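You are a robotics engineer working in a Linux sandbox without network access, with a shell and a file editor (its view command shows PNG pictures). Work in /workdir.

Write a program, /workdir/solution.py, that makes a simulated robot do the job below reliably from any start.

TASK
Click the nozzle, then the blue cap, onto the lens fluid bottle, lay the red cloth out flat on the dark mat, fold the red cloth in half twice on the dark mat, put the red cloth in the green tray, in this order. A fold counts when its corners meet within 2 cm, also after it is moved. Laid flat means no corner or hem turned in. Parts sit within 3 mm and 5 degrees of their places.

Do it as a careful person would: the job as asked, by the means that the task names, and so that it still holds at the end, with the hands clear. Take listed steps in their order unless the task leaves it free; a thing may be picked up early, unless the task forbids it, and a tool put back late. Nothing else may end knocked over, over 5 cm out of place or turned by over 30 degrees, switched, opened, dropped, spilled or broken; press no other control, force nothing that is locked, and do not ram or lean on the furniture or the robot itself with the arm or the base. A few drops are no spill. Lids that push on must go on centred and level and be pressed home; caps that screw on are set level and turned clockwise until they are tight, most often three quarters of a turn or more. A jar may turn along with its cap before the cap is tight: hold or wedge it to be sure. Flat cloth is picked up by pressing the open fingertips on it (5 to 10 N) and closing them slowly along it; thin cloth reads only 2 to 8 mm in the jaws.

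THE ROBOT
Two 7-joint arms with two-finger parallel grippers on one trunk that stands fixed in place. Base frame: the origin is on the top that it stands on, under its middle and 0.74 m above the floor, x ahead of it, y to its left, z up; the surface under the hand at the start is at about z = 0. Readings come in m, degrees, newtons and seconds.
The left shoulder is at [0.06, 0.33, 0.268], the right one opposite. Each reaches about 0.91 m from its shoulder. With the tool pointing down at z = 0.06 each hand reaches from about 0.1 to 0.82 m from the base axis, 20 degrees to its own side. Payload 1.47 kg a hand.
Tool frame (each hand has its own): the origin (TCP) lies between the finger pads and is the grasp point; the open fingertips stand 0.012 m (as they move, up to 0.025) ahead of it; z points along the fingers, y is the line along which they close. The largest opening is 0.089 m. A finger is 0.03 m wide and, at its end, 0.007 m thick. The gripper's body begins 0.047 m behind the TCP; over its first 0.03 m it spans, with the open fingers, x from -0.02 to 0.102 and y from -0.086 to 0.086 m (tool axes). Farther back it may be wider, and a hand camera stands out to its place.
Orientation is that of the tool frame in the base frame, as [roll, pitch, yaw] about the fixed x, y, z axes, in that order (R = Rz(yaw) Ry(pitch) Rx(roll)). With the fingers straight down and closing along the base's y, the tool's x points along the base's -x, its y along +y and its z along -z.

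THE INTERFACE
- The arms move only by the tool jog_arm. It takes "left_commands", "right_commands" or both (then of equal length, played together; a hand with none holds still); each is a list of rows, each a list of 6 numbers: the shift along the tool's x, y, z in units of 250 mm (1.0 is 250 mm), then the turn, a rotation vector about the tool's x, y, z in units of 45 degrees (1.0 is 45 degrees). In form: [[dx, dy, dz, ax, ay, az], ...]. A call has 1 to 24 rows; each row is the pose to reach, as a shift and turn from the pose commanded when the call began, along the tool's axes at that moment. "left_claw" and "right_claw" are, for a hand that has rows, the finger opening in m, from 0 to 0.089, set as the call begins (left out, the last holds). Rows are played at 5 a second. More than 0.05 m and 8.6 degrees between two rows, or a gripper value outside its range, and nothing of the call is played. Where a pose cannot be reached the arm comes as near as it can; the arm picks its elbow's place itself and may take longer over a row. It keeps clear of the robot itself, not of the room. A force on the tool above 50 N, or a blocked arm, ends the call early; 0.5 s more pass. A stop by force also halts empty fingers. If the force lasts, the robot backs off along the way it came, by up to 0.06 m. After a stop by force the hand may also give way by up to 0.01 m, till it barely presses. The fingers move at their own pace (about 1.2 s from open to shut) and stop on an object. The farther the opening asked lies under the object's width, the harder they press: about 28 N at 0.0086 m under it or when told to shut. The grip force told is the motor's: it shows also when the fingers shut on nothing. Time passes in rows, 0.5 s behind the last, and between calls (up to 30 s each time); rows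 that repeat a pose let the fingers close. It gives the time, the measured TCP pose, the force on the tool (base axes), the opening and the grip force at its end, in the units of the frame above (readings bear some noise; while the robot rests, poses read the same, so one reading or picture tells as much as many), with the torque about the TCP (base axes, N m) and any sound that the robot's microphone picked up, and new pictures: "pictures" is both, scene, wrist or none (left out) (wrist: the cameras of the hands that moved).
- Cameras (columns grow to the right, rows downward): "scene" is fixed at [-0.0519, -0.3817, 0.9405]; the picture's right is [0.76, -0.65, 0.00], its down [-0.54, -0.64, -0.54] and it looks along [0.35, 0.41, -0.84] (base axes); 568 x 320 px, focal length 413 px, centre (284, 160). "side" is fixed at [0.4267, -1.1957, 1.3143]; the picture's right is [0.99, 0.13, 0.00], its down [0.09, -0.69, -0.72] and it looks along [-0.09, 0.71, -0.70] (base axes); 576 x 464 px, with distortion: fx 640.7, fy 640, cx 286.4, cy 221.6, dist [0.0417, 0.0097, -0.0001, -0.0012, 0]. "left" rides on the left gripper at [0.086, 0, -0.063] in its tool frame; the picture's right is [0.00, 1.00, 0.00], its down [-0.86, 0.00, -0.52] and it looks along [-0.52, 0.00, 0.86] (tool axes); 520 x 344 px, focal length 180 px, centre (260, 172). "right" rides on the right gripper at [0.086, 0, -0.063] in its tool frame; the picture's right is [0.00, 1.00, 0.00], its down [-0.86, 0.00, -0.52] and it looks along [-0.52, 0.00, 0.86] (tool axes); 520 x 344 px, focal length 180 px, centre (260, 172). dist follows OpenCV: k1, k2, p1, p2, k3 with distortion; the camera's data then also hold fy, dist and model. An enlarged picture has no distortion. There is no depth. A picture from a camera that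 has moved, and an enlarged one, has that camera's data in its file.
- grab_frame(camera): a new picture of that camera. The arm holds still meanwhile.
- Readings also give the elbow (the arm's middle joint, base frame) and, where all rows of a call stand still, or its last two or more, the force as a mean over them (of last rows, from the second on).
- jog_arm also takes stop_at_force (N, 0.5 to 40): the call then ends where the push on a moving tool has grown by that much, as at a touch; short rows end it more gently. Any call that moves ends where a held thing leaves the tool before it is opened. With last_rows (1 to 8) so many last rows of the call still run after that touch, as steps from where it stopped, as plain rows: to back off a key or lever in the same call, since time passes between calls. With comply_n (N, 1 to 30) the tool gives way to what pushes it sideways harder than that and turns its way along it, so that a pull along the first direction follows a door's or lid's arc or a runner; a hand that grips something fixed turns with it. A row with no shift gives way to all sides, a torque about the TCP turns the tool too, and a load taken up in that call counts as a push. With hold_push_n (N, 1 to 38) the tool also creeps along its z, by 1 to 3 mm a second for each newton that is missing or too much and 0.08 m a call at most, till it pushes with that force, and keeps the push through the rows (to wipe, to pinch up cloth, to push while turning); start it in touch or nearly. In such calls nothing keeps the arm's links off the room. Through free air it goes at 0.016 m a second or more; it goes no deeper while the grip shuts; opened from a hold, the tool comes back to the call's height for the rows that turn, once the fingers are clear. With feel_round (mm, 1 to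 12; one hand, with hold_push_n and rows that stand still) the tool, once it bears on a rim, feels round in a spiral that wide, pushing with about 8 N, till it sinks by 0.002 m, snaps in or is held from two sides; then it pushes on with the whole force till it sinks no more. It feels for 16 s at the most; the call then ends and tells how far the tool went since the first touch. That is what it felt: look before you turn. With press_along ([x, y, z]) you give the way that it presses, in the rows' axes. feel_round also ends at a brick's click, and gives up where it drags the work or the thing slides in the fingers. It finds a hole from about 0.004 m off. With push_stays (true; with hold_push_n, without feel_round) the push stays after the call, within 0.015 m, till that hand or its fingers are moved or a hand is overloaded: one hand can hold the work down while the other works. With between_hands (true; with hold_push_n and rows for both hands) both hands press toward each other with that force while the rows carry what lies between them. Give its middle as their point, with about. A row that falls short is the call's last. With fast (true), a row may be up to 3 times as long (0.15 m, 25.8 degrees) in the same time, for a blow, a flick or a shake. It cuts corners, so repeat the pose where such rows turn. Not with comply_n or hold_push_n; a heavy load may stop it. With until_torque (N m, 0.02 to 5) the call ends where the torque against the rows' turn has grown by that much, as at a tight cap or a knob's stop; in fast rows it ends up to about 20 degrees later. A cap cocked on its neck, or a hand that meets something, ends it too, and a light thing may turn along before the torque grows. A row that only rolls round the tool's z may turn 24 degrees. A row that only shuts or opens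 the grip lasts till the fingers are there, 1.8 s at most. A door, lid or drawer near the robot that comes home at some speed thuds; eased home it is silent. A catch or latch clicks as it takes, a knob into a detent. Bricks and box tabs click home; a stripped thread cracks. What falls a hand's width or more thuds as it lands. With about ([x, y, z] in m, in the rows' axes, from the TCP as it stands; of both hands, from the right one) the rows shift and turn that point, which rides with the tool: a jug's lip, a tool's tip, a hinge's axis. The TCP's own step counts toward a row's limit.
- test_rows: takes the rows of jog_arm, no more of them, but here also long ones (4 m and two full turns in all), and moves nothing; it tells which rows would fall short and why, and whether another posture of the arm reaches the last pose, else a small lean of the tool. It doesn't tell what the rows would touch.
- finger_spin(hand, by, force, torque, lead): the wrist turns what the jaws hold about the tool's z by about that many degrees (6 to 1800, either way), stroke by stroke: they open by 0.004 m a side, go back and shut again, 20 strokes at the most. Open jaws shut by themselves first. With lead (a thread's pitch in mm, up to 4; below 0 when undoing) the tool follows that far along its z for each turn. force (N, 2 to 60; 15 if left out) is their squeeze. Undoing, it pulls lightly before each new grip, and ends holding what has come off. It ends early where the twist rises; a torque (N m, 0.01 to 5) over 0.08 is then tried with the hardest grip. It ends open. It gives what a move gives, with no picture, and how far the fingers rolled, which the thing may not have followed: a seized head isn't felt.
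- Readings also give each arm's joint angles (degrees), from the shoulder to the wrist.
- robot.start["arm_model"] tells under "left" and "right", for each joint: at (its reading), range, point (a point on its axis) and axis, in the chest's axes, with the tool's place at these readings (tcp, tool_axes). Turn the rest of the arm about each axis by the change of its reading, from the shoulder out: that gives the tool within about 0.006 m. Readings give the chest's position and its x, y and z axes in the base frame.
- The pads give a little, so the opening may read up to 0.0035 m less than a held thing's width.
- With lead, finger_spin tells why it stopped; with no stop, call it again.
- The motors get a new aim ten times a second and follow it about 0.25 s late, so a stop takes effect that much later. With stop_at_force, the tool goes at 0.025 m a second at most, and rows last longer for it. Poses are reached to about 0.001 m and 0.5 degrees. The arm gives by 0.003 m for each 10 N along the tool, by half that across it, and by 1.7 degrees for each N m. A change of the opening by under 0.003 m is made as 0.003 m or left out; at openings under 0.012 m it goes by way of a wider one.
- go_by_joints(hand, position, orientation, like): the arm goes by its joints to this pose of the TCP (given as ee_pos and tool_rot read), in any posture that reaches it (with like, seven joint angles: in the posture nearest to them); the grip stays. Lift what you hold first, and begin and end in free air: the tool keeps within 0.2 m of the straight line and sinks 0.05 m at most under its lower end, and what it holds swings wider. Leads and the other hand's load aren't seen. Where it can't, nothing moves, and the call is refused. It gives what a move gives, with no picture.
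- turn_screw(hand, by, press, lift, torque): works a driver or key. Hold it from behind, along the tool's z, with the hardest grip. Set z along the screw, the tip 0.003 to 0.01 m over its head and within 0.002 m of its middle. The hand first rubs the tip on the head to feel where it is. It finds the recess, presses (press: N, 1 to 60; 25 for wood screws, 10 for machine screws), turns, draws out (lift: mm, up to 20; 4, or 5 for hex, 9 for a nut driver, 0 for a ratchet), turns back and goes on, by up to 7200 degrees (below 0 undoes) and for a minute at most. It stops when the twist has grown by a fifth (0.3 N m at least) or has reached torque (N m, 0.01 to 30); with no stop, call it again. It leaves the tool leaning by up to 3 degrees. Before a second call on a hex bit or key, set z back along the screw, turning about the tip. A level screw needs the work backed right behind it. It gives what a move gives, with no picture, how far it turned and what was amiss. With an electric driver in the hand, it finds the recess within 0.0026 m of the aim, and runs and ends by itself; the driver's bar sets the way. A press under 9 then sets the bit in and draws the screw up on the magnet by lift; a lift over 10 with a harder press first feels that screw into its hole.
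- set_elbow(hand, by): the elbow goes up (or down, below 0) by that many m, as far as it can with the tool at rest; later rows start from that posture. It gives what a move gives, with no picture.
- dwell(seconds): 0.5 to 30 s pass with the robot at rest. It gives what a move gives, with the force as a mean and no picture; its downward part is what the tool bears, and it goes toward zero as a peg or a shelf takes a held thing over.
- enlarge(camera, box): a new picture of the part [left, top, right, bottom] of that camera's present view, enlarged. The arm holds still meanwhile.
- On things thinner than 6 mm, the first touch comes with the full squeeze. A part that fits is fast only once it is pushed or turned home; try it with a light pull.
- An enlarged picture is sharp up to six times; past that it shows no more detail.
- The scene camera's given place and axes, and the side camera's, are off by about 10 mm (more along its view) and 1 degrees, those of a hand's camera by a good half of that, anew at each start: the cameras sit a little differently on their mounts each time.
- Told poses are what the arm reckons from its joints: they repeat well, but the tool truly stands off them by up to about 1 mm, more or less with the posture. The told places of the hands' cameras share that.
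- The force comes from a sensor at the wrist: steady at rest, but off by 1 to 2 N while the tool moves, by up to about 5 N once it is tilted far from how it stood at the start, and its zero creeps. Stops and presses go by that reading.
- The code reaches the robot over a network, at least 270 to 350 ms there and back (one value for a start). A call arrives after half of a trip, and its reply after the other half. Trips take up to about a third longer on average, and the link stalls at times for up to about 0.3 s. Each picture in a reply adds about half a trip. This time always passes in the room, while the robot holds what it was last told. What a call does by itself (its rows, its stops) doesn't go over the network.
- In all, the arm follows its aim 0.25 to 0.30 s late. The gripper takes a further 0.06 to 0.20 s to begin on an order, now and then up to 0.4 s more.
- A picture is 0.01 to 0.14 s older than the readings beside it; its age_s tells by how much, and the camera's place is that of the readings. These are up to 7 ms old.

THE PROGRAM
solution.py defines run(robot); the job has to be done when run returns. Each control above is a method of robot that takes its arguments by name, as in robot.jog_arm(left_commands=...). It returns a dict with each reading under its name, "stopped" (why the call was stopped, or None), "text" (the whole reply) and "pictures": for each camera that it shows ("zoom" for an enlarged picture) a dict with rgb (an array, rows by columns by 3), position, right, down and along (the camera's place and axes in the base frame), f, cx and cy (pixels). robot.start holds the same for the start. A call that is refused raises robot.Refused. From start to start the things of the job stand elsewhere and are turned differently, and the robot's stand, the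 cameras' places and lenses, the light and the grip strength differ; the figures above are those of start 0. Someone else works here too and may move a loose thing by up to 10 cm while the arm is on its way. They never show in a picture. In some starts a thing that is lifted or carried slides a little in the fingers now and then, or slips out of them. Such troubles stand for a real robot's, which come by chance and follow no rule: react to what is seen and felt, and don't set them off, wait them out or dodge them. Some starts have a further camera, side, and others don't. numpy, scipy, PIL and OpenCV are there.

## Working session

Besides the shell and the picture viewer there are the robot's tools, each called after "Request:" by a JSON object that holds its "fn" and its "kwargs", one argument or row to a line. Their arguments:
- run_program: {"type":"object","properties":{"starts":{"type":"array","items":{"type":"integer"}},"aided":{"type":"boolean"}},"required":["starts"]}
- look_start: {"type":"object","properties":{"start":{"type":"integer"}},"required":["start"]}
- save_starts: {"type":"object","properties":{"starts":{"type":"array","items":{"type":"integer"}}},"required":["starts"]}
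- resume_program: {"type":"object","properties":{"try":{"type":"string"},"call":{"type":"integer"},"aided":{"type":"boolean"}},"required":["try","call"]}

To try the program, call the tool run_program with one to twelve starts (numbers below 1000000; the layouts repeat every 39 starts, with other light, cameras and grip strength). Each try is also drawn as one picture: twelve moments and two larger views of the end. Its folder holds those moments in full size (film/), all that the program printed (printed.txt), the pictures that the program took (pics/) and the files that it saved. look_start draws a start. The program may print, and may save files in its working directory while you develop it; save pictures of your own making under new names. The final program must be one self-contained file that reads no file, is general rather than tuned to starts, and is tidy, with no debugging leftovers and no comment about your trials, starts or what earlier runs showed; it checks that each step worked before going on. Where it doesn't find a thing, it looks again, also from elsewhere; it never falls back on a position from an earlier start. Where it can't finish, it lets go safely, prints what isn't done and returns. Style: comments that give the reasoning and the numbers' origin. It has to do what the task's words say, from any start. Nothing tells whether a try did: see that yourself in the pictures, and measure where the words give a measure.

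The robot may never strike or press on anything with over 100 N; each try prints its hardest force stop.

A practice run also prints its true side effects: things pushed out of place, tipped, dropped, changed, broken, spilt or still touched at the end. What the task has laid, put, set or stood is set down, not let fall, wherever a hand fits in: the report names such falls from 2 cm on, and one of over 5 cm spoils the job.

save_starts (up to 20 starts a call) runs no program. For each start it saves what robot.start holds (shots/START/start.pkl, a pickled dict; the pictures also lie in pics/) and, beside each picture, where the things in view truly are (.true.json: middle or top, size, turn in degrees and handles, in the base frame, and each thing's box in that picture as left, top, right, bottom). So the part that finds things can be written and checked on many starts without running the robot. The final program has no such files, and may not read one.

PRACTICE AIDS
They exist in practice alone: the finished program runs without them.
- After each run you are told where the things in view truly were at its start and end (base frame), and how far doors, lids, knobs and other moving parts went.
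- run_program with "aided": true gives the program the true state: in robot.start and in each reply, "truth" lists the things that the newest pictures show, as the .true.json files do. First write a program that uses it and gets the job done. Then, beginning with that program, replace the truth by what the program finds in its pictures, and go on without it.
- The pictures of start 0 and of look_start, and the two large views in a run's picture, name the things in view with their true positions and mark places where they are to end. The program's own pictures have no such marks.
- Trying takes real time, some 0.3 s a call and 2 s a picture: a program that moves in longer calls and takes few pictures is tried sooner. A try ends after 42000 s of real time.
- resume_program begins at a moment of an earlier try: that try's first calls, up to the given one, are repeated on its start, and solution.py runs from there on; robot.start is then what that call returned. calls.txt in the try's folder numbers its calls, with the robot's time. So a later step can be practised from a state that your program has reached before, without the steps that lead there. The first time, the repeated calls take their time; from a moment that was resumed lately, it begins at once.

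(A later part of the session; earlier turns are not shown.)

Request:
{"fn": "resume_program", "kwargs": {
  "try": "082_start5",
  "call": 246,
  "aided": true
}}

```text
start 5: the program ran to its end; ended at 566 s after 28 calls; force stops 0; side effects: wrap cloth is still touched; picture: runs/088_start5/film.png
truly, at the start (base frame, m): lens fluid bottle middle [0.129, 0.038, 0.037], turned -63.0 degrees; white dropper nozzle middle [0.327, -0.136, 0.014], turned 64.0 degrees; blue dropper cap middle [0.128, -0.04, 0.01], turned -149.0 degrees; red cloth middle [0.27, -0.279, 0.014], its own corners [[0.184, -0.219, 0.001], [0.226, -0.3, 0.001], [0.275, -0.408, 0.001], [0.384, -0.327, 0.001]], 28% lying open; dark mat top [0.405, 0.18, 0.0], turned 90.0 degrees; cloth tray top [0.523, -0.09, 0.004], turned -84.0 degrees; green tray middle [0.523, -0.09, 0.011], turned -84.0 degrees
truly, at the end (base frame, m): lens fluid bottle middle [0.129, 0.038, 0.037], turned -63.0 degrees; white dropper nozzle middle [0.327, -0.136, 0.014], turned 64.0 degrees; blue dropper cap middle [0.128, -0.04, 0.01], turned -149.0 degrees; red cloth middle [0.493, 0.106, 0.013], its own corners [[0.406, 0.153, 0.001], [0.445, 0.135, 0.001], [0.42, 0.167, 0.001], [0.417, 0.167, 0.002]], 23% lying open; dark mat top [0.405, 0.18, 0.0], turned 90.0 degrees; cloth tray top [0.523, -0.09, 0.004], turned -84.0 degrees; green tray middle [0.523, -0.09, 0.011], turned -84.0 degrees
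T=[((0, 0.205), ('n', (0.043, 0.18), (0.08, 0.147), (0.125, 0.13)), ('c', (0.18, 0.13)), ('s', (0.165, 0.15), (0.21, 0.15)), ('s', (0.2, 0.163), (0.25, 0.163)), ('s', (0.31, 0.11))), ((0, 0.205), ('n', (0.043, 0.18), (0.08, 0.147), (0.125, 0.13)), ('s', (0.1, 0.168), (0.15, 0.168)), ('s', (0.19, 0.155), (0.24, 0.11))), ((0, 0.205), ('n', (0.043, 0.18), (0.08, 0.147), (0.125, 0.13)), ('s', (0.19, 0.08)), ('f', (0.21, 0.14), (0.29, 0.07)))]
t566
```

```bash
cd /workdir; grep -E '^(ST |STAGE|PINCH|EXC)' runs/088_start5/log.txt | cut -c1-170
```

```text
PINCH [('left', 0.0028, 18.2)]
ST hung     hand    0  205 | way   22   38  -10    2 | u  -13  -19  -29  -13 | z   17   25   22   17
ST   n      hand  124  130 | way  -80  -41  -92  -88 | u  -12  -21  -28  -13 | z    1    1    1    1
ST   c      hand  179  130 | way  -84  -44  -96  -91 | u  -13  -20  -28  -13 | z    1    1    1    1
ST   s      hand  210  150 | way  -47    4  -57  -54 | u  -12  -20  -29  -13 | z    1    1    1    1
ST   s      hand  250  163 | way  -35    9  -47  -42 | u   -9  -19  -26   -9 | z    1    1    1    1
ST   s      hand  309  110 | way  -94  -51 -106 -101 | u  -10  -19  -28  -12 | z    1    1    1    1
ST hung     hand   -0  205 | way   11   31  -14   -4 | u  -13  -21  -28  -11 | z   17   43   23   18
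ST   n      hand  125  130 | way  -84  -40  -93  -89 | u  -11  -20  -27  -11 | z    1    1    1    1
ST   s      hand  150  169 | way  -26   18  -40  -33 | u   -9  -22  -25   -8 | z    1    6    1    1
ST   s      hand  239  110 | way -100  -57 -108 -105 | u  -12  -21  -30  -13 | z    1    1    1    2
ST hung     hand   -0  206 | way   10   30  -14   -6 | u  -13  -21  -29  -10 | z   17   43   24   19
ST   n      hand  125  130 | way  -84  -41  -92  -88 | u  -12  -20  -27  -12 | z    1    1    1    2
ST   s      hand  190   80 | way -146 -105 -151 -150 | u  -13  -21  -30  -13 | z    1    1    1    2
ST   f      hand  289   70 | way -140  -99 -140 -142 | u  -21  -26  -41  -23 | z    1    1    1    2
```

```bash
cd /workdir; cat build.sh; wc -l dev/*.py | tail -40; cat dev/fold.py
```

```text
#!/bin/sh
# ./build.sh rNN  -> dev build;  ./build.sh clean -> final build
cd /workdir; f=""; for p in motion vision space clothsee things bench assemble cloth flatten fold main; do f="$f dev/$p.py"; done
if [ "$1" = clean ]; then cat $f | grep -v '#DEV' | sed -e 's/view(tag=[^)]*)/view()/' -e 's/def view(self, tag="")/def view(self)/' > solution.py; python3 tools/names.py solution.py all
else for p in devtools aid3 hooks "$@"; do f="$f dev/$p.py"; done; cat $f > solution.py; python3 tools/names.py solution.py; fi
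python3 -m py_compile solution.py
    40 dev/r23.py
    28 dev/r24.py
    44 dev/r25.py
    45 dev/r26.py
    25 dev/r27.py
    27 dev/r28.py
    26 dev/r29.py
    20 dev/r30.py
    34 dev/r31.py
    41 dev/r32.py
    56 dev/r33.py
     1 dev/r34.py
    40 dev/r35.py
     1 dev/r36.py
     8 dev/r37.py
    24 dev/r38.py
    10 dev/r39.py
     1 dev/r40.py
     1 dev/r41.py
     8 dev/r42.py
    24 dev/r43.py
     3 dev/r6.py
     9 dev/r7.py
    27 dev/r8.py
    43 dev/r9.py
    21 dev/res.py
    20 dev/res2.py
    78 dev/space.py
    75 dev/space_v4.py
   137 dev/things.py
   226 dev/vision.py
    37 dev/x1.py
    18 dev/x2.py
    34 dev/x3.py
    56 dev/x4.py
   133 dev/x5.py
   110 dev/x6.py
    69 dev/x7.py
    34 dev/xbase.py
 14815 total

# Where a packet is laid: its middle, the azimuth toward its held corner, the hand's last tilt and the floor's height.
Place = collections.namedtuple("Place", "middle course tilt floor")


class Folder(ClothWork):
    """Folds the flat cloth twice and takes it to the tray.

    Each fold pinches the middle line at both ends and lifts it: the halves then hang face to face,
    corner on corner, and are drawn down onto the mat together.
    """

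    def __init__(self, bench):
        super().__init__(bench)
        self.loose = []     # where the cloth's own corners lie while it is folded
        self.lays = 0       # how often the packet has been laid down

    @staticmethod
    def fold_path(grips, ridge, end, tilt):
        """Two-hand poses that lift a pinched ridge, turn it to an azimuth and lay it down at `end`.

        Where the layers bend out of the jaws, the upper one takes the shorter way and so sticks out
        behind. In the end the fingers are therefore tilted back, which lessens that bend.
        """
        way, turn, middle = heading(ridge - 90), wrap(ridge - bearing(grips)), midpoint(grips)
        hang = [swung(grips, middle + (end - way * 0.235 - middle) * t, 0.178, turn * t) for t in np.linspace(0, 1, 5)]
        # The cloth lies 6 mm thick at its bend, and fingers that have bitten deeper need room too.
        low = 0.006 + (FINGERTIP - grips["right"].z) * np.cos(np.radians(tilt))
        # The ridge's distance before its last place, and its height; the halves hang 0.148 m under it.
        steps = ((0.235, 0.165), (0.225, 0.132), (0.16, 0.112), (0.065, low + 0.026), (0.022, low + 0.002))
        lay = [swung(grips, end - way * before, height, turn, tilt * (before < 0.1)) for before, height in steps]
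        # Going on a little with the jaws ajar, the rear finger brushes the ridge down.
        return hang, lay, {hand: pose.but(xy=pose.xy + way * 0.037, z=pose.z + 0.004) for hand, pose in lay[-1].items()}

    def lay_fold(self, grips, ridge, end, tilt):
        bench, way = self.bench, heading(ridge - 90)
        hang, lay, brush = self.fold_path(grips, ridge, end, tilt)
        self.carry(hang + lay[:1], speed=0.1, turn=28, rest=3)
        offsets(self, "hung", way)  #DEV
        self.carry(lay[1:], speed=0.12, turn=30, rest=1)
        offsets(self, "laid", way)  #DEV
        bench.stay(HANDS, 2, claw=0.022)
        bench.move(by_hand([brush, carried(brush, midpoint(brush), 0.09)]), speed=0.08)
        bench.move(above(carried(hang[-1], midpoint(brush) - way * 0.04, CLEAR)))
        offsets(self, "released", way)  #DEV
        self.room.things["cloth"] = end - way * SIDE / 4
        return way

    def strip_places(self):
        """Ridge azimuths and places for the first fold that keep the strip on the mat and free, best first."""
        mat, places = self.room.mat, []
        # The strip is left aslant, so that for the second fold the hands stand side by side.
        for ridge in (105, 115, 125, 133):
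            for middle in mat.middle + np.mgrid[-0.04:0.09:0.02, -0.09:0.08:0.02].reshape(2, -1).T:
                strip = Rectangle(middle, ridge, (SIDE, SIDE / 2))
                rim = np.linspace(strip.corners(), np.roll(strip.corners(), 1, axis=0), 6)
                if mat.outside(rim).max() < -0.015 and self.room.tray.outside(rim).min() > 0.025 \
                        and strip.outside(self.room.things["bottle"]) > 0.06:
                    places.append((dist(middle, (0.41, 0.14)) + abs(ridge - 125) / 300, ridge, middle))
        return [(ridge, middle + heading(ridge - 90) * SIDE / 4) for _, ridge, middle in sorted(places, key=lambda p: p[0])]

    def plan_strip(self, shape, tilt):
        """Grips, ridge azimuth and place for the first fold, or None."""
        grips = []
        for side in range(4):
            start, end = shape.middle_line(side)
            across = unit(end - start)
            ends = (end - across * 0.015, start + across * 0.015)
            for flips in ((0, 180), (180, 180), (0, 0), (180, 0)):
                poses = {hand: astride(hand, xy, azimuth(across) + flip) for hand, xy, flip in zip(HANDS, ends, flips)}
                if abs(wrap(azimuth(across) - 115)) < 70 and self.grip_room(poses) > 0.002:
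                    grips.append(poses)
        for ridge, end in self.strip_places():
            for poses in sorted(grips, key=lambda poses: abs(wrap(bearing(poses) - ridge))):
                hang, lay, brush = self.fold_path(poses, ridge, end, tilt)
                if all(self.path_room([step]) > 0.001 for step in (brush, lay[0], lay[2], hang[0])):
                    return poses, ridge, end
        return None

    def fold_once(self, shape):
        """Fold the flat cloth to a strip; returns the direction of its closed edge, or None."""
        for tilt in (35, 20, 0):
            plan = self.plan_strip(shape, tilt)
            if plan is not None:
                break
        else:
            return None
        poses, ridge, end = plan
        LOG("FOLD1", ridge, end, round(bearing(poses)), "tilt", tilt); sort_corners(self, shape, poses)  #DEV
        mark(self, [p.xy for p in poses.values()], "fold1")  #DEV
        if not self.take_ridge(poses, 0.0, 7):
            return None
        self.room.ridge = float(np.clip(min(map(self.bench.opening, HANDS)), 0.0018, 0.0024))
        self.carry([carried(poses, midpoint(poses), 0.10)], speed=0.1, rest=1)
        return self.lay_fold(carried(poses, midpoint(poses), FINGERTIP, wider=0.003), ridge, end, tilt)

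    def take_ridge(self, poses, least, push):
        """Pinch until each of these hands holds a ridge that is at least so thick.

        From 6 mm on, a piece of cloth is wedged flat across the jaws. The hands try again on the very
        spot, where the cloth has a crease by then; a new look would only add another beside it.
        """
        bench = self.bench
        self.hover(poses)
        for _ in range(4):
            self.set_on(poses, RIDGE)
            bench.stay(poses, 3, hold_push_n=push)
            self.draw_in(poses, push)
            if len(self.shut(poses)) < len(poses):
                push = min(push + 4, 15)
            elif all(least < bench.opening(hand) < 0.006 for hand in poses):
                return True
            self.let_out(poses, opening=RIDGE + 0.004)
        self.withdraw(poses)
        return False

    def packet_path(self, grip, place):
        """Poses that lift the cloth by its middle, take it to a place and lay it down there, that point ahead."""
        (hand,), way, middle = grip, heading(place.course), midpoint(upright(grip))
        turn, end = wrap(place.course + 90 - bearing(grip)), place.middle + way * 0.088
        # The ridge slopes as it rises, until the corners hang nearly straight under the fingers. Every
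        # other time it slopes less, so that a new try doesn't repeat the last one.
        slope = 30 if self.lays % 2 else 40
        hang = [swung(grip, middle, height, slope=slope * share) for height, share in ((0.026, 0.45), (0.045, 0.9))] \
            + [swung(grip, middle + (end - way * 0.14 - middle) * t, 0.222, turn * t, slope=slope) for t in (0, 0.5, 1)]
        # The distance before the last place, the height (the corners hang 0.19 m under the fingers), and
        # how far the hand has come round to lay the ridge level.
        steps = ((0.14, 0.205, 0), (0.21, 0.205, 0), (0.28, 0.205, 0), (0.22, 0.165, 0), (0.18, 0.143, 0),
                 (0.068, 0.055, 0.5), (0, 0.014, 1))
        steps = V.now.get("steps", steps)  #DEV
        lay = [swung(grip, end - way * before, place.floor + height, turn - 45 * share, place.tilt * share, slope * (1 - share))
               for before, height, share in steps]
        brush = lay[-1][hand].but(xy=lay[-1][hand].xy + heading(place.course - 45) * 0.022, z=lay[-1][hand].z + 0.002)
        return [[{hand: self.room.off_wall(hand, step[hand])} for step in part] for part in (hang, lay, [{hand: brush}])]

    def places_on_mat(self):
        """Places for the packet on the mat, best first: near the tray and heading for it."""
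        mat, tray, options = self.room.mat, self.room.tray, []
        for course in range(-45, 1, 15):
            for middle in mat.middle + np.mgrid[-0.06:0.13:0.03, -0.12:0.1:0.03].reshape(2, -1).T:
                corners = Rectangle(middle, course + 45, (SIDE / 2, SIDE / 2)).corners()
                if mat.outside(corners).max() < -0.015 and tray.outside(corners).min() > 0.05:
                    cost = abs(wrap(azimuth(tray.middle - middle) - course)) + 100 * dist(middle, tray.middle)
                    options += [(cost - tilt, Place(middle, course, tilt, 0.0)) for tilt in (35, 20)]
        return [place for _, place in sorted(options, key=lambda option: option[0])]

    def places_in_tray(self):
        """Places for the packet in the tray, best first: square with it, a little back to leave the fingers room."""
        tray, options = self.room.tray, []
        for course, tilt in itertools.product(range(-90, 1, 5), (35, 20, 5)):
            middle = tray.middle - heading(course) * 0.004 - heading(course - 45) * 0.012
            options.append((abs(wrap(course + 45 - tray.yaw, 90)) - tilt / 2, Place(middle, course, tilt, 0.004)))
        return [place for _, place in sorted(options, key=lambda option: option[0])]

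    def plan_packet(self, grips, places):
        """The first of these places that one of these grips has room for, and that grip; else the pair with most room."""
        options = []
        for (rank, place), grip in itertools.product(enumerate(places), grips):
            hang, lay, brush = self.packet_path(grip, place)
            # The hanging cloth reaches 0.11 m to either side of the fingers; it must pass the bottle and the arm's post.
            run = np.linspace(place.middle - heading(place.course) * 0.2, place.middle - heading(place.course) * 0.06, 6)
            room = min(np.linalg.norm(run - self.room.things["bottle"], axis=1).min() - 0.125, arm_radius("left", run[0]) - 0.21)
            if room > -0.02:
                room = min(room, self.grip_room(grip), *(self.room.margin({**self.bench.parking, **step}) for step in hang + lay + brush))
            options.append((room - 0.004 * rank / len(places), room, grip, place))
            # The balls that stand for the hand are some millimetres too large, which the narrow tray has to make use of.
            if room > (-0.003 if place.floor else 0.002):
                break
        _, room, grip, place = max(options, key=lambda option: option[0])
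        LOG("PACKET room %.3f" % room, place, "yaw", [round(p.yaw) for p in grip.values()], "tray %.0f" % wrap(place.course + 45 - self.room.tray.yaw, 90))  #DEV
        if room < -0.008:
            raise Setback("the hand has no room to lay the packet down")
        return grip, place

    def lay_packet(self, grip, place):
        """Hang the cloth from the hand that holds its middle and lay it down; returns the direction of the second fold."""
        bench = self.bench
        hang, lay, (brush,) = self.packet_path(grip, place)
        self.carry(hang + lay[:1], speed=0.1, turn=25, rest=3)
        lag(self, grip, "hung", place.course + 90)  #DEV
        # Set down slowly, a corner that curls forward would dig in and fold under. A flick makes it trail.
        t0 = bench.reading["time"]  #DEV
        self.carry(lay[1:-2], speed=0.75, turn=125, fast=True)
        LOG("FLICK", bench.reading["time"] - t0, bench.reading["text"][:200]); lag(self, grip, "flung", place.course + 90)  #DEV
        self.carry(lay[-2:], speed=0.12, turn=30, rest=1)
        bench.stay(grip, 2, claw=0.022)
        bench.move(by_hand([brush, carried(brush, midpoint(brush), 0.09)]), speed=0.08)
        bench.move(above(carried(upright(brush), place.middle, CLEAR)))
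        lag(self, grip, "free", place.course + 90)  #DEV
        self.room.things["cloth"] = place.middle
        self.lays += 1
        return heading(place.course - 45)

    def fold_again(self, shape, closed):
        """Fold the strip to a packet; returns the direction of the new fold, or None if the grip was poor.

        Only the middle of the strip's closed edge is held, which is the middle of the whole cloth. All four
        corners are equally far from it, so they hang together, and both layers sag alike.
        """
        hem, edge = shape.middle_line(self.closed_side(shape, closed))
        across = unit(edge - hem)
        grip, place = self.plan_packet([{"left": astride("left", edge - across * 0.012, azimuth(across))}], self.places_on_mat())
        mark(self, [p.xy for p in grip.values()], "fold2"); sort_corners(self, shape, grip)  #DEV
        # A ridge of both layers reads 2.8 mm or more; with a light push they slide together.
        return self.lay_packet(grip, place) if self.take_ridge(grip, 0.0026, 5) else None

    def move_packet(self, shape, front, hand, places):
        """Take a packet up by the corner at which it was held and lay it down anew; returns its front."""
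        corner = max(shape.corners, key=lambda corner: corner @ (front + left_of(front)))
        front = unit(np.diff(shape.lane(self.closed_side(shape, front), 0.5), axis=0)[0])
        start = corner - left_of(front) * 0.017 - front * 0.05
        xy = start + front * (shape.span(start, start + front)[1] - 0.017)
        grips = [{hand: self.room.off_wall(hand, astride(hand, xy, azimuth(front) + turn))} for turn in (90, -90)]
        mark(self, [xy], "move")  #DEV
        # The outer finger, 30 mm wide, stands up to 47 mm from the grip. On the tray's rim it would push the tray away.
        finger = xy + front * 0.047 + np.outer((-0.015, 0.015), left_of(front))
        if self.room.tray.outside(xy) < 0 < self.room.tray.outside(finger).max() + 0.004:
            return front
        try:
            grip, place = self.plan_packet(grips, places)
            if self.scoop(hand, tipped(grip[hand], -front * 10, 0), front):
                return self.lay_packet(grip, place)
        except Setback as setback:
            print("Trying again:", setback)
        return front

    def scoop(self, hand, shut, front):
        """Take all layers at a closed edge. One finger stands off the cloth and scoops the edge up against the other."""
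        bench, opening = self.bench, 0.03
        pose = shut.but(xy=shut.xy + front * (opening - 0.0055) / 2)
        self.hover({hand: pose})
        self.set_on({hand: pose}, opening, 0.018)
        bench.stay([hand], 2, hold_push_n=4)
        for share in (0.5, 1.0):
            bench.move({hand: pose.toward(shut, share).but(z=bench.aim[hand].z)},
                       rest=1, hold_push_n=4, claw=opening - share * (opening - 0.0055))
        held = self.shut([hand])
        if not held:
            self.unpinch([hand])
        return bool(held)

    def view_strip(self, closed):
        shape = self.view(tag="strip")
        self.loose = list(np.roll(shape.corners, -self.closed_side(shape, closed), axis=0)[2:])
        return shape

    def view_packet(self, front):
        shape = self.view(tag="packet")
        # The hems that the right hand held lie on the packet's right side, as it faces forward.
        self.loose = [min(shape.corners, key=lambda corner: corner @ (front + left_of(front)))]
        return shape

    def fold_twice(self, shape):
        """Fold the flat cloth to a packet; returns its shape and the direction of its closed edge."""
        self.loose, self.lays = [], 0
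        closed = self.fold_once(shape)
        if closed is None:
            raise Setback("the first fold could not be picked up")
        for count in range(3):
            shape = self.view_strip(closed)
            result(self, shape, "strip" if count == 0 else "again")  #DEV
            if not shape.is_strip():
                raise Setback("the first fold is askew")
            try:
                front = self.fold_again(shape, closed)
            except Setback as setback:
                print("Trying again:", setback)
                continue
            if front is not None:
                return self.settle(front)
        raise Setback("the strip could not be picked up")

    def settle(self, front):
        """Hang the packet and lay it on the mat anew until its corners meet; returns its shape and its front.

        The layers settle a little each time. At first much less than 2 cm is asked for, to be sure.
        """
        for count in itertools.count():
            shape = self.view_packet(front)
            result(self, shape, "packet")  #DEV
            if shape.is_packet(0.0013 * count) and self.room.mat.outside(shape.line).max() < 0:
                return shape, front
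            # A packet that has fanned out isn't folded through the cloth's middle.
            if count == 5 or not shape.is_packet(0.02):
                raise Setback("the second fold is askew")
            front = self.move_packet(shape, front, "left", self.places_on_mat())

    @staticmethod
    def closed_side(shape, front):
        return max(range(4), key=lambda side: unit(np.diff(shape.lane(side, 0.5), axis=0)[0]) @ front)

    def stow(self, shape, front):
        """Put the packet in the tray. If it has slipped on the way, it is laid anew."""
        for count in range(5):
            self.bench.find_tray()
            front = self.move_packet(shape, front, "right", self.places_in_tray())
            shape = self.view_packet(front)
            result(self, shape, "tray")  #DEV
            if self.room.tray.outside(shape.line).max() < 0.005 and shape.is_packet(min(0.004 + 0.003 * count, 0.01)):
                return
            if not shape.is_packet(0.02):
                break
        raise Setback("the packet has slipped on its way to the tray")
```

```bash
cd /workdir; diff dev/fold_v16.py dev/fold.py; cat dev/cloth.py dev/main.py
```

```text
125c125
<             + [swung(grip, middle + (end - way * 0.28 - middle) * t, 0.222, turn * t, slope=slope) for t in (0, 0.5, 1)]
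---
>             + [swung(grip, middle + (end - way * 0.14 - middle) * t, 0.222, turn * t, slope=slope) for t in (0, 0.5, 1)]
128c128,130
<         steps = ((0.268, 0.185, 0), (0.198, 0.16, 0), (0.068, 0.055, 0.5), (0, 0.014, 1))
---
>         steps = ((0.14, 0.205, 0), (0.21, 0.205, 0), (0.28, 0.205, 0), (0.22, 0.165, 0), (0.18, 0.143, 0),
>                  (0.068, 0.055, 0.5), (0, 0.014, 1))
>         steps = V.now.get("steps", steps)  #DEV
156c158
<         for place, grip in itertools.product(places, grips):
---
>         for (rank, place), grip in itertools.product(enumerate(places), grips):
163c165,166
<             options.append((room, grip, place))
---
>             options.append((room - 0.004 * rank / len(places), room, grip, place))
>             # The balls that stand for the hand are some millimetres too large, which the narrow tray has to make use of.
166c169
<         room, grip, place = max(options, key=lambda option: option[0])
---
>         _, room, grip, place = max(options, key=lambda option: option[0])
176c179
<         self.carry(hang, speed=0.1, turn=25, rest=3)
---
>         self.carry(hang + lay[:1], speed=0.1, turn=25, rest=3)
178c181,185
<         self.carry(lay, speed=0.12, turn=30, rest=1)
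---
>         # Set down slowly, a corner that curls forward would dig in and fold under. A flick makes it trail.
>         t0 = bench.reading["time"]  #DEV
>         self.carry(lay[1:-2], speed=0.75, turn=125, fast=True)
>         LOG("FLICK", bench.reading["time"] - t0, bench.reading["text"][:200]); lag(self, grip, "flung", place.course + 90)  #DEV
>         self.carry(lay[-2:], speed=0.12, turn=30, rest=1)
207a215,218
>         # The outer finger, 30 mm wide, stands up to 47 mm from the grip. On the tray's rim it would push the tray away.
>         finger = xy + front * 0.047 + np.outer((-0.015, 0.015), left_of(front))
>         if self.room.tray.outside(xy) < 0 < self.room.tray.outside(finger).max() + 0.004:
>             return front
282,283c293,294
<         """Put the packet in the tray, and lay it anew until it lies there with its corners together."""
<         for count in range(6):
---
>         """Put the packet in the tray. If it has slipped on the way, it is laid anew."""
>         for count in range(5):
288c299
<             if self.room.tray.outside(shape.line).max() < 0.005 and shape.is_packet(0.0005 + 0.0013 * count):
---
>             if self.room.tray.outside(shape.line).max() < 0.005 and shape.is_packet(min(0.004 + 0.003 * count, 0.01)):

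# The cloth bends in lengths of about 15 mm. Fingers set this far apart raise a sharp ridge even when
# they stand 7 mm off; from 50 mm a piece may wedge flat across the jaws, and at 34 mm none rises.
RIDGE = 0.043


def midpoint(poses):
    return np.mean([pose.xy for pose in poses.values()], axis=0)


def bearing(poses):
    """Azimuth of the line from the right hand to the left; for one hand, that of the ridge in its jaws."""
    if len(poses) == 1:
        return 45 + wrap(next(iter(poses.values())).yaw - 45, 180)
    return azimuth(poses["left"].xy - poses["right"].xy)


def width(poses):
    return dist(poses["left"].xy, poses["right"].xy)


def carried(poses, middle, z, turn=0.0, wider=0.0):
    """Two hands moved as one body: turned about their middle, which goes to a new place."""
    spin = np.array([heading(turn), left_of(heading(turn))]).T
    offsets = {hand: spin @ (pose.xy - midpoint(poses)) for hand, pose in poses.items()}
    return {hand: Pose(middle + offsets[hand] + unit(offsets[hand]) * wider / 2, z, pose.yaw + turn, spin @ pose.lean)
            for hand, pose in poses.items()}


def tipped(pose, lean, height):
    """The hand leant further about its fingertips, which go to this height."""
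    leant = pose.but(lean=pose.lean + lean)
    p = np.array([*(pose.p + FINGERTIP * pose.R[:, 2])[:2], height]) - FINGERTIP * leant.R[:, 2]
    return leant.but(xy=p, z=p[2])


def upright(poses):
    """The hands stood up straight over their fingertips."""
    return {hand: pose.but(xy=pose.xy + FINGERTIP * pose.R[:2, 2], lean=(0, 0)) for hand, pose in poses.items()}


def swung(grips, middle, height, turn=0.0, tilt=0.0, slope=0.0):
    """Hands that took hold of a ridge on the table, moved as one body by the middle of their fingertips.

    The ridge slopes down toward its right end, tilts back about its level line and turns about the vertical.
    """
    line, pivot = bearing(grips), np.append(midpoint(upright(grips)), 0)
    R = Rotation.from_euler("z", line + turn, degrees=True) * Rotation.from_euler("zyx", [-line, -slope, tilt], degrees=True)
    return {hand: Pose.from_matrix(np.append(middle, height) + R.apply(pose.p - pivot), R.as_matrix() @ pose.R, pose.yaw + turn)
            for hand, pose in grips.items()}


def eased(poses):
    """The poses, leant as far as the arms need to reach them and to keep clear of each other."""
    poses = {hand: within_reach(hand, pose) for hand, pose in poses.items()}
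    if len(poses) < 2:
        return poses
    # It is the wrist of the arm that is stretched out the more that can keep back.
    hand = "right" if arm_radius("right", poses["right"].xy) > arm_radius("left", poses["left"].xy) - 0.15 else "left"
    pose, other = poses[hand], body(OTHER[hand], poses[OTHER[hand]])
    way = heading(arm_azimuth(hand, pose.xy) + (25 if hand == "right" else -10))
    for lean in range(0, 25, 3):
        leant = tipped(pose, way * lean, pose.z + FINGERTIP * pose.R[2, 2])
        if gap(other, body(hand, leant)) > (0.008 if hand == "right" else 0.025):
            break
    return {**poses, hand: leant}


def above(poses):
    """Where hands come to their grips and leave them: high over them, and close hands 6 cm farther apart."""
    if len(poses) == 2:
        return eased(carried(poses, midpoint(poses), CLEAR, wider=np.clip(0.27 - width(poses), 0, 0.06)))
    return {hand: within_reach(hand, pose.but(z=CLEAR)) for hand, pose in poses.items()}


def by_hand(steps):
    """A list of steps, each with a pose for every hand at work, as a list of poses for each hand."""
    steps = [eased(step) for step in steps]
    return {hand: [step[hand] for step in steps] for hand in steps[0]}


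def strain(poses):
    """A small cost for leaning and for wrists far from the middle of their range, in m of room."""
    return sum(np.linalg.norm(pose.lean) / 5000 + abs(pose.yaw - arm_azimuth(hand, pose.xy)) / 100000
               for hand, pose in poses.items())


class ClothWork:
    """What all work on the cloth needs: seeing it, pinching it and letting it go."""

    def __init__(self, bench):
        self.bench, self.room = bench, bench.room
        self.trail = []

    def view(self, tag=""):
        """The cloth's shape, from above and enlarged."""
        bench, mat = self.bench, self.room.mat
        around = self.room.things["cloth"]
        for turn in (20, -25, 70, 0):
            hand = "right" if around[1] < mat.middle[1] - 0.24 else "left"
            yaw = arm_azimuth(hand, around) + (turn if hand == "left" else -turn)
            picture = bench.look(hand, around, 0.42, yaw)
            shape = find_cloth(picture, mat, around, 0.4, 0.002)
            if shape is None:
                around = mat.middle if hand == "right" else mat.middle - (0.1, 0.45)
                continue
            around = self.room.things["cloth"] = shape.middle
            if shape.whole:
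                break
        if shape is None:
            raise Failed("the red cloth is nowhere in sight")
        picture = bench.close_up(hand, picture, at_height(shape.line, 0.002))
        shape = find_cloth(picture, mat, shape.middle, 0.26) or shape
        label(self, shape, picture, hand, tag)  #DEV
        return shape

    def hover(self, poses):
        """Bring the hands over their grips, first the one with the freer way; a hand with none waits aside."""
        bench, over = self.bench, above(poses)

        def room(hand):
            return gap(body(hand, over[hand]), body(OTHER[hand], bench.aim[OTHER[hand]]))

        for hand in HANDS:
            if hand not in poses or (len(poses) == 2 and max(map(room, HANDS)) < 0.08):
                bench.park(hand)
        if not all(bench.go(hand, over[hand]) for hand in sorted(over, key=room, reverse=True)):
            raise Setback("a hand could not get over the cloth")

    def set_on(self, poses, opening, thickness=0.012):
        """Set the fingertips, opened so far, on the cloth."""
        low = {hand: pose.but(z=0.05) for hand, pose in poses.items()}
        self.bench.move(low, claw=opening, rest=1)
        if self.shortfall(low) > 0.008:
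            self.withdraw(poses)
            raise Setback("a hand could not get down to the cloth")
        for hand, pose in poses.items():
            self.bench.touch(hand, pose, thickness)
        self.trail = [{hand: self.bench.aim[hand].but(z=0.05) for hand in HANDS}]

    def shortfall(self, poses):
        return max(dist(self.bench.aim[hand].p, pose.p) for hand, pose in poses.items())

    def carry(self, steps, **options):
        """Take the held cloth through these steps. If the arms can't, it goes back the way it came and is let go."""
        self.bench.move(by_hand(steps), **options)
        off = [self.shortfall(eased(step)) for step in steps]
        if off[-1] < 0.012:
            self.trail += steps
            return
        back = [{hand: step[hand] for hand in steps[0]} for step in self.trail + steps[:int(np.argmin(off))]][::-1]
        self.bench.move(by_hand(back), speed=0.12)
        self.unpinch(list(steps[0]))
        raise Setback("the arms could not go all the way with the cloth")

    def nip(self, poses, opening, push, rows):
        """Set the open fingertips on the cloth, press for so many rows, and shut them; returns the hands that hold it."""
        self.set_on(poses, opening)
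        if rows:
            self.bench.stay(poses, rows, hold_push_n=push)
        self.bench.stay(poses, 2, hold_push_n=push, claw=0.0055)
        return self.shut(poses)

    def pinch(self, poses, layered=False):
        """Pinch up the cloth under each hand; returns the hands that hold it.

        A hand that gets nothing tries once more: wider, firmer and a little farther in. Where the
        cloth lies in layers, a hand tries until it has the top one alone; a firm push favours that.
        """
        held = self.nip(poses, 0.045, 6, 0)
        empty = {hand: pose.but(xy=pose.xy + 0.007 * unit(self.room.things["cloth"] - pose.xy))
                 for hand, pose in poses.items() if hand not in held}
        if empty:
            self.nip(empty, 0.06, 9, 2)
        for _ in range(4 * layered):
            thick = {hand: pose for hand, pose in poses.items()
                     if not 0.0006 < self.bench.opening(hand) < 1.12 * self.room.ridge}
            if thick:
                self.let_out(thick, opening=0.049)
                self.nip(thick, 0.045, 12, 3)
        return self.holding(poses)

    def draw_in(self, poses, push, steps=3, start=RIDGE, stop=0.0055):
        """Close the fingers in steps along the cloth, under a push that has built up before."""
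        for opening in np.linspace(start, stop, steps + 1)[1:]:
            self.bench.move({hand: pose.but(z=self.bench.aim[hand].z) for hand, pose in poses.items()},
                            rest=1, hold_push_n=push, claw=opening)

    def shut(self, hands):
        self.bench.stay(hands, claw=0.0)
        self.bench.shift(hands, up=0.02, speed=0.1, rest=1)
        LOG("PINCH", [(h, self.bench.opening(h), self.bench.reading[h + "_grasp_force"]) for h in hands])  #DEV
        return self.holding(hands)

    def holding(self, hands):
        # One layer of cloth reads about 1 mm in the jaws.
        return [hand for hand in hands if self.bench.opening(hand) > 0.0006]

    def let_out(self, hands, way=(0.0, 0.0), opening=0.055):
        """Open under a light push, the rear finger standing still: that draws the ridge out flat again."""
        bench, goals = self.bench, {}
        bench.move({hand: bench.aim[hand].but(z=FINGERTIP + 0.005) for hand in hands}, speed=0.1)
        bench.stay(hands, 2, hold_push_n=5)
        for hand in hands:
            pose = bench.aim[hand]
            jaws = heading(pose.yaw + 90)
            goals[hand] = pose.but(xy=pose.xy + jaws * 0.45 * opening * np.clip(1.6 * jaws @ way, -1, 1))
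        bench.move(goals, speed=0.03, rest=2, claw=opening, hold_push_n=5)

    def unpinch(self, hands, way=(0.0, 0.0)):
        self.let_out(hands, way)
        self.withdraw(hands)

    def withdraw(self, hands):
        self.bench.shift(hands, up=0.04, speed=0.1)
        self.bench.move(above({hand: self.bench.aim[hand] for hand in hands}), claw=OPEN)

    def grip_room(self, poses):
        """The least room that the hands have at these grips and on their way down; a hand with none waits aside."""
        waiting = self.bench.parking
        room = self.room.margin({**waiting, **poses})
        return min(room, self.room.margin({**waiting, **above(poses)}) + 0.005) if room > -0.01 else room

    def path_room(self, steps):
        """The least room that the hands, and the cloth that hangs between them, have along a path."""
        room = []
        for step in steps:
            line = np.linspace(step["left"].xy, step["right"].xy, 12)
            near = np.linalg.norm(line - self.room.things["bottle"], axis=1).min()
            room += [self.room.margin(eased(step)), near - 0.05 if step["left"].z < 0.35 else 1]
        return min(room)


def cloth_into_tray(bench, done):
    """Lay the cloth flat, fold it and stow it. A fold that comes out askew is opened and made anew."""
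    flattener, folder = Flattener(bench), Folder(bench)
    for _ in range(10):
        del done[2:]
        shape = flattener.lay_flat(folder.loose)
        done.append(STEPS[2])
        result(folder, shape, "flat")  #DEV
        try:
            shape, front = folder.fold_twice(shape)
            shape, front = trials(folder, shape, front)  #DEV
            done.append(STEPS[3])
            folder.stow(shape, front)
            return done.append(STEPS[4])
        except Setback as setback:
            print("Trying again:", setback)
    raise Failed("the cloth's corners would not meet")


def clear_hands(bench):
    """Set down whatever a hand still holds, and take both hands up and aside."""
    for hand in HANDS:
        try:
            if 0.0006 < bench.opening(hand) < 0.03:
                bench.touch(hand, bench.aim[hand])
                bench.stay([hand], 2, claw=0.045)
            bench.rise([hand], max(CLEAR, bench.aim[hand].z))
        except bench.robot.Refused as refusal:
            print(f"The {hand} hand can't rise: {refusal}")
    for hand in HANDS:
        bench.park(hand)


STEPS = ("click the nozzle onto the bottle", "click the blue cap on", "lay the cloth out flat",
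         "fold the cloth twice", "put the cloth in the tray")


def run(robot):
    robot = Spy(robot)  #DEV
    bench, done = Bench(robot), []
    try:
        bench.survey()
        assembler = Assembler(bench)
        for part, step in zip((NOZZLE, CAP), STEPS):
            if skip_assembly(bench): done.append(step); continue  #DEV
            assembler.fit(part)
            check(assembler, "DONE")  #DEV
            done.append(step)
        # The search for the cloth begins on the right hand's side of the table.
        bench.room.things["cloth"] = bench.room.mat.middle + (-0.1, -0.45)
        cloth_into_tray(bench, done)
    except (Failed, robot.Refused) as problem:
        print(f"Stopped: {problem}. Not done: {'; '.join(STEPS[len(done):])}.")
    except Exception: LOG("EXC", traceback.format_exc()); print("BUG")  #DEV
    clear_hands(bench)
    finish(bench)  #DEV
```

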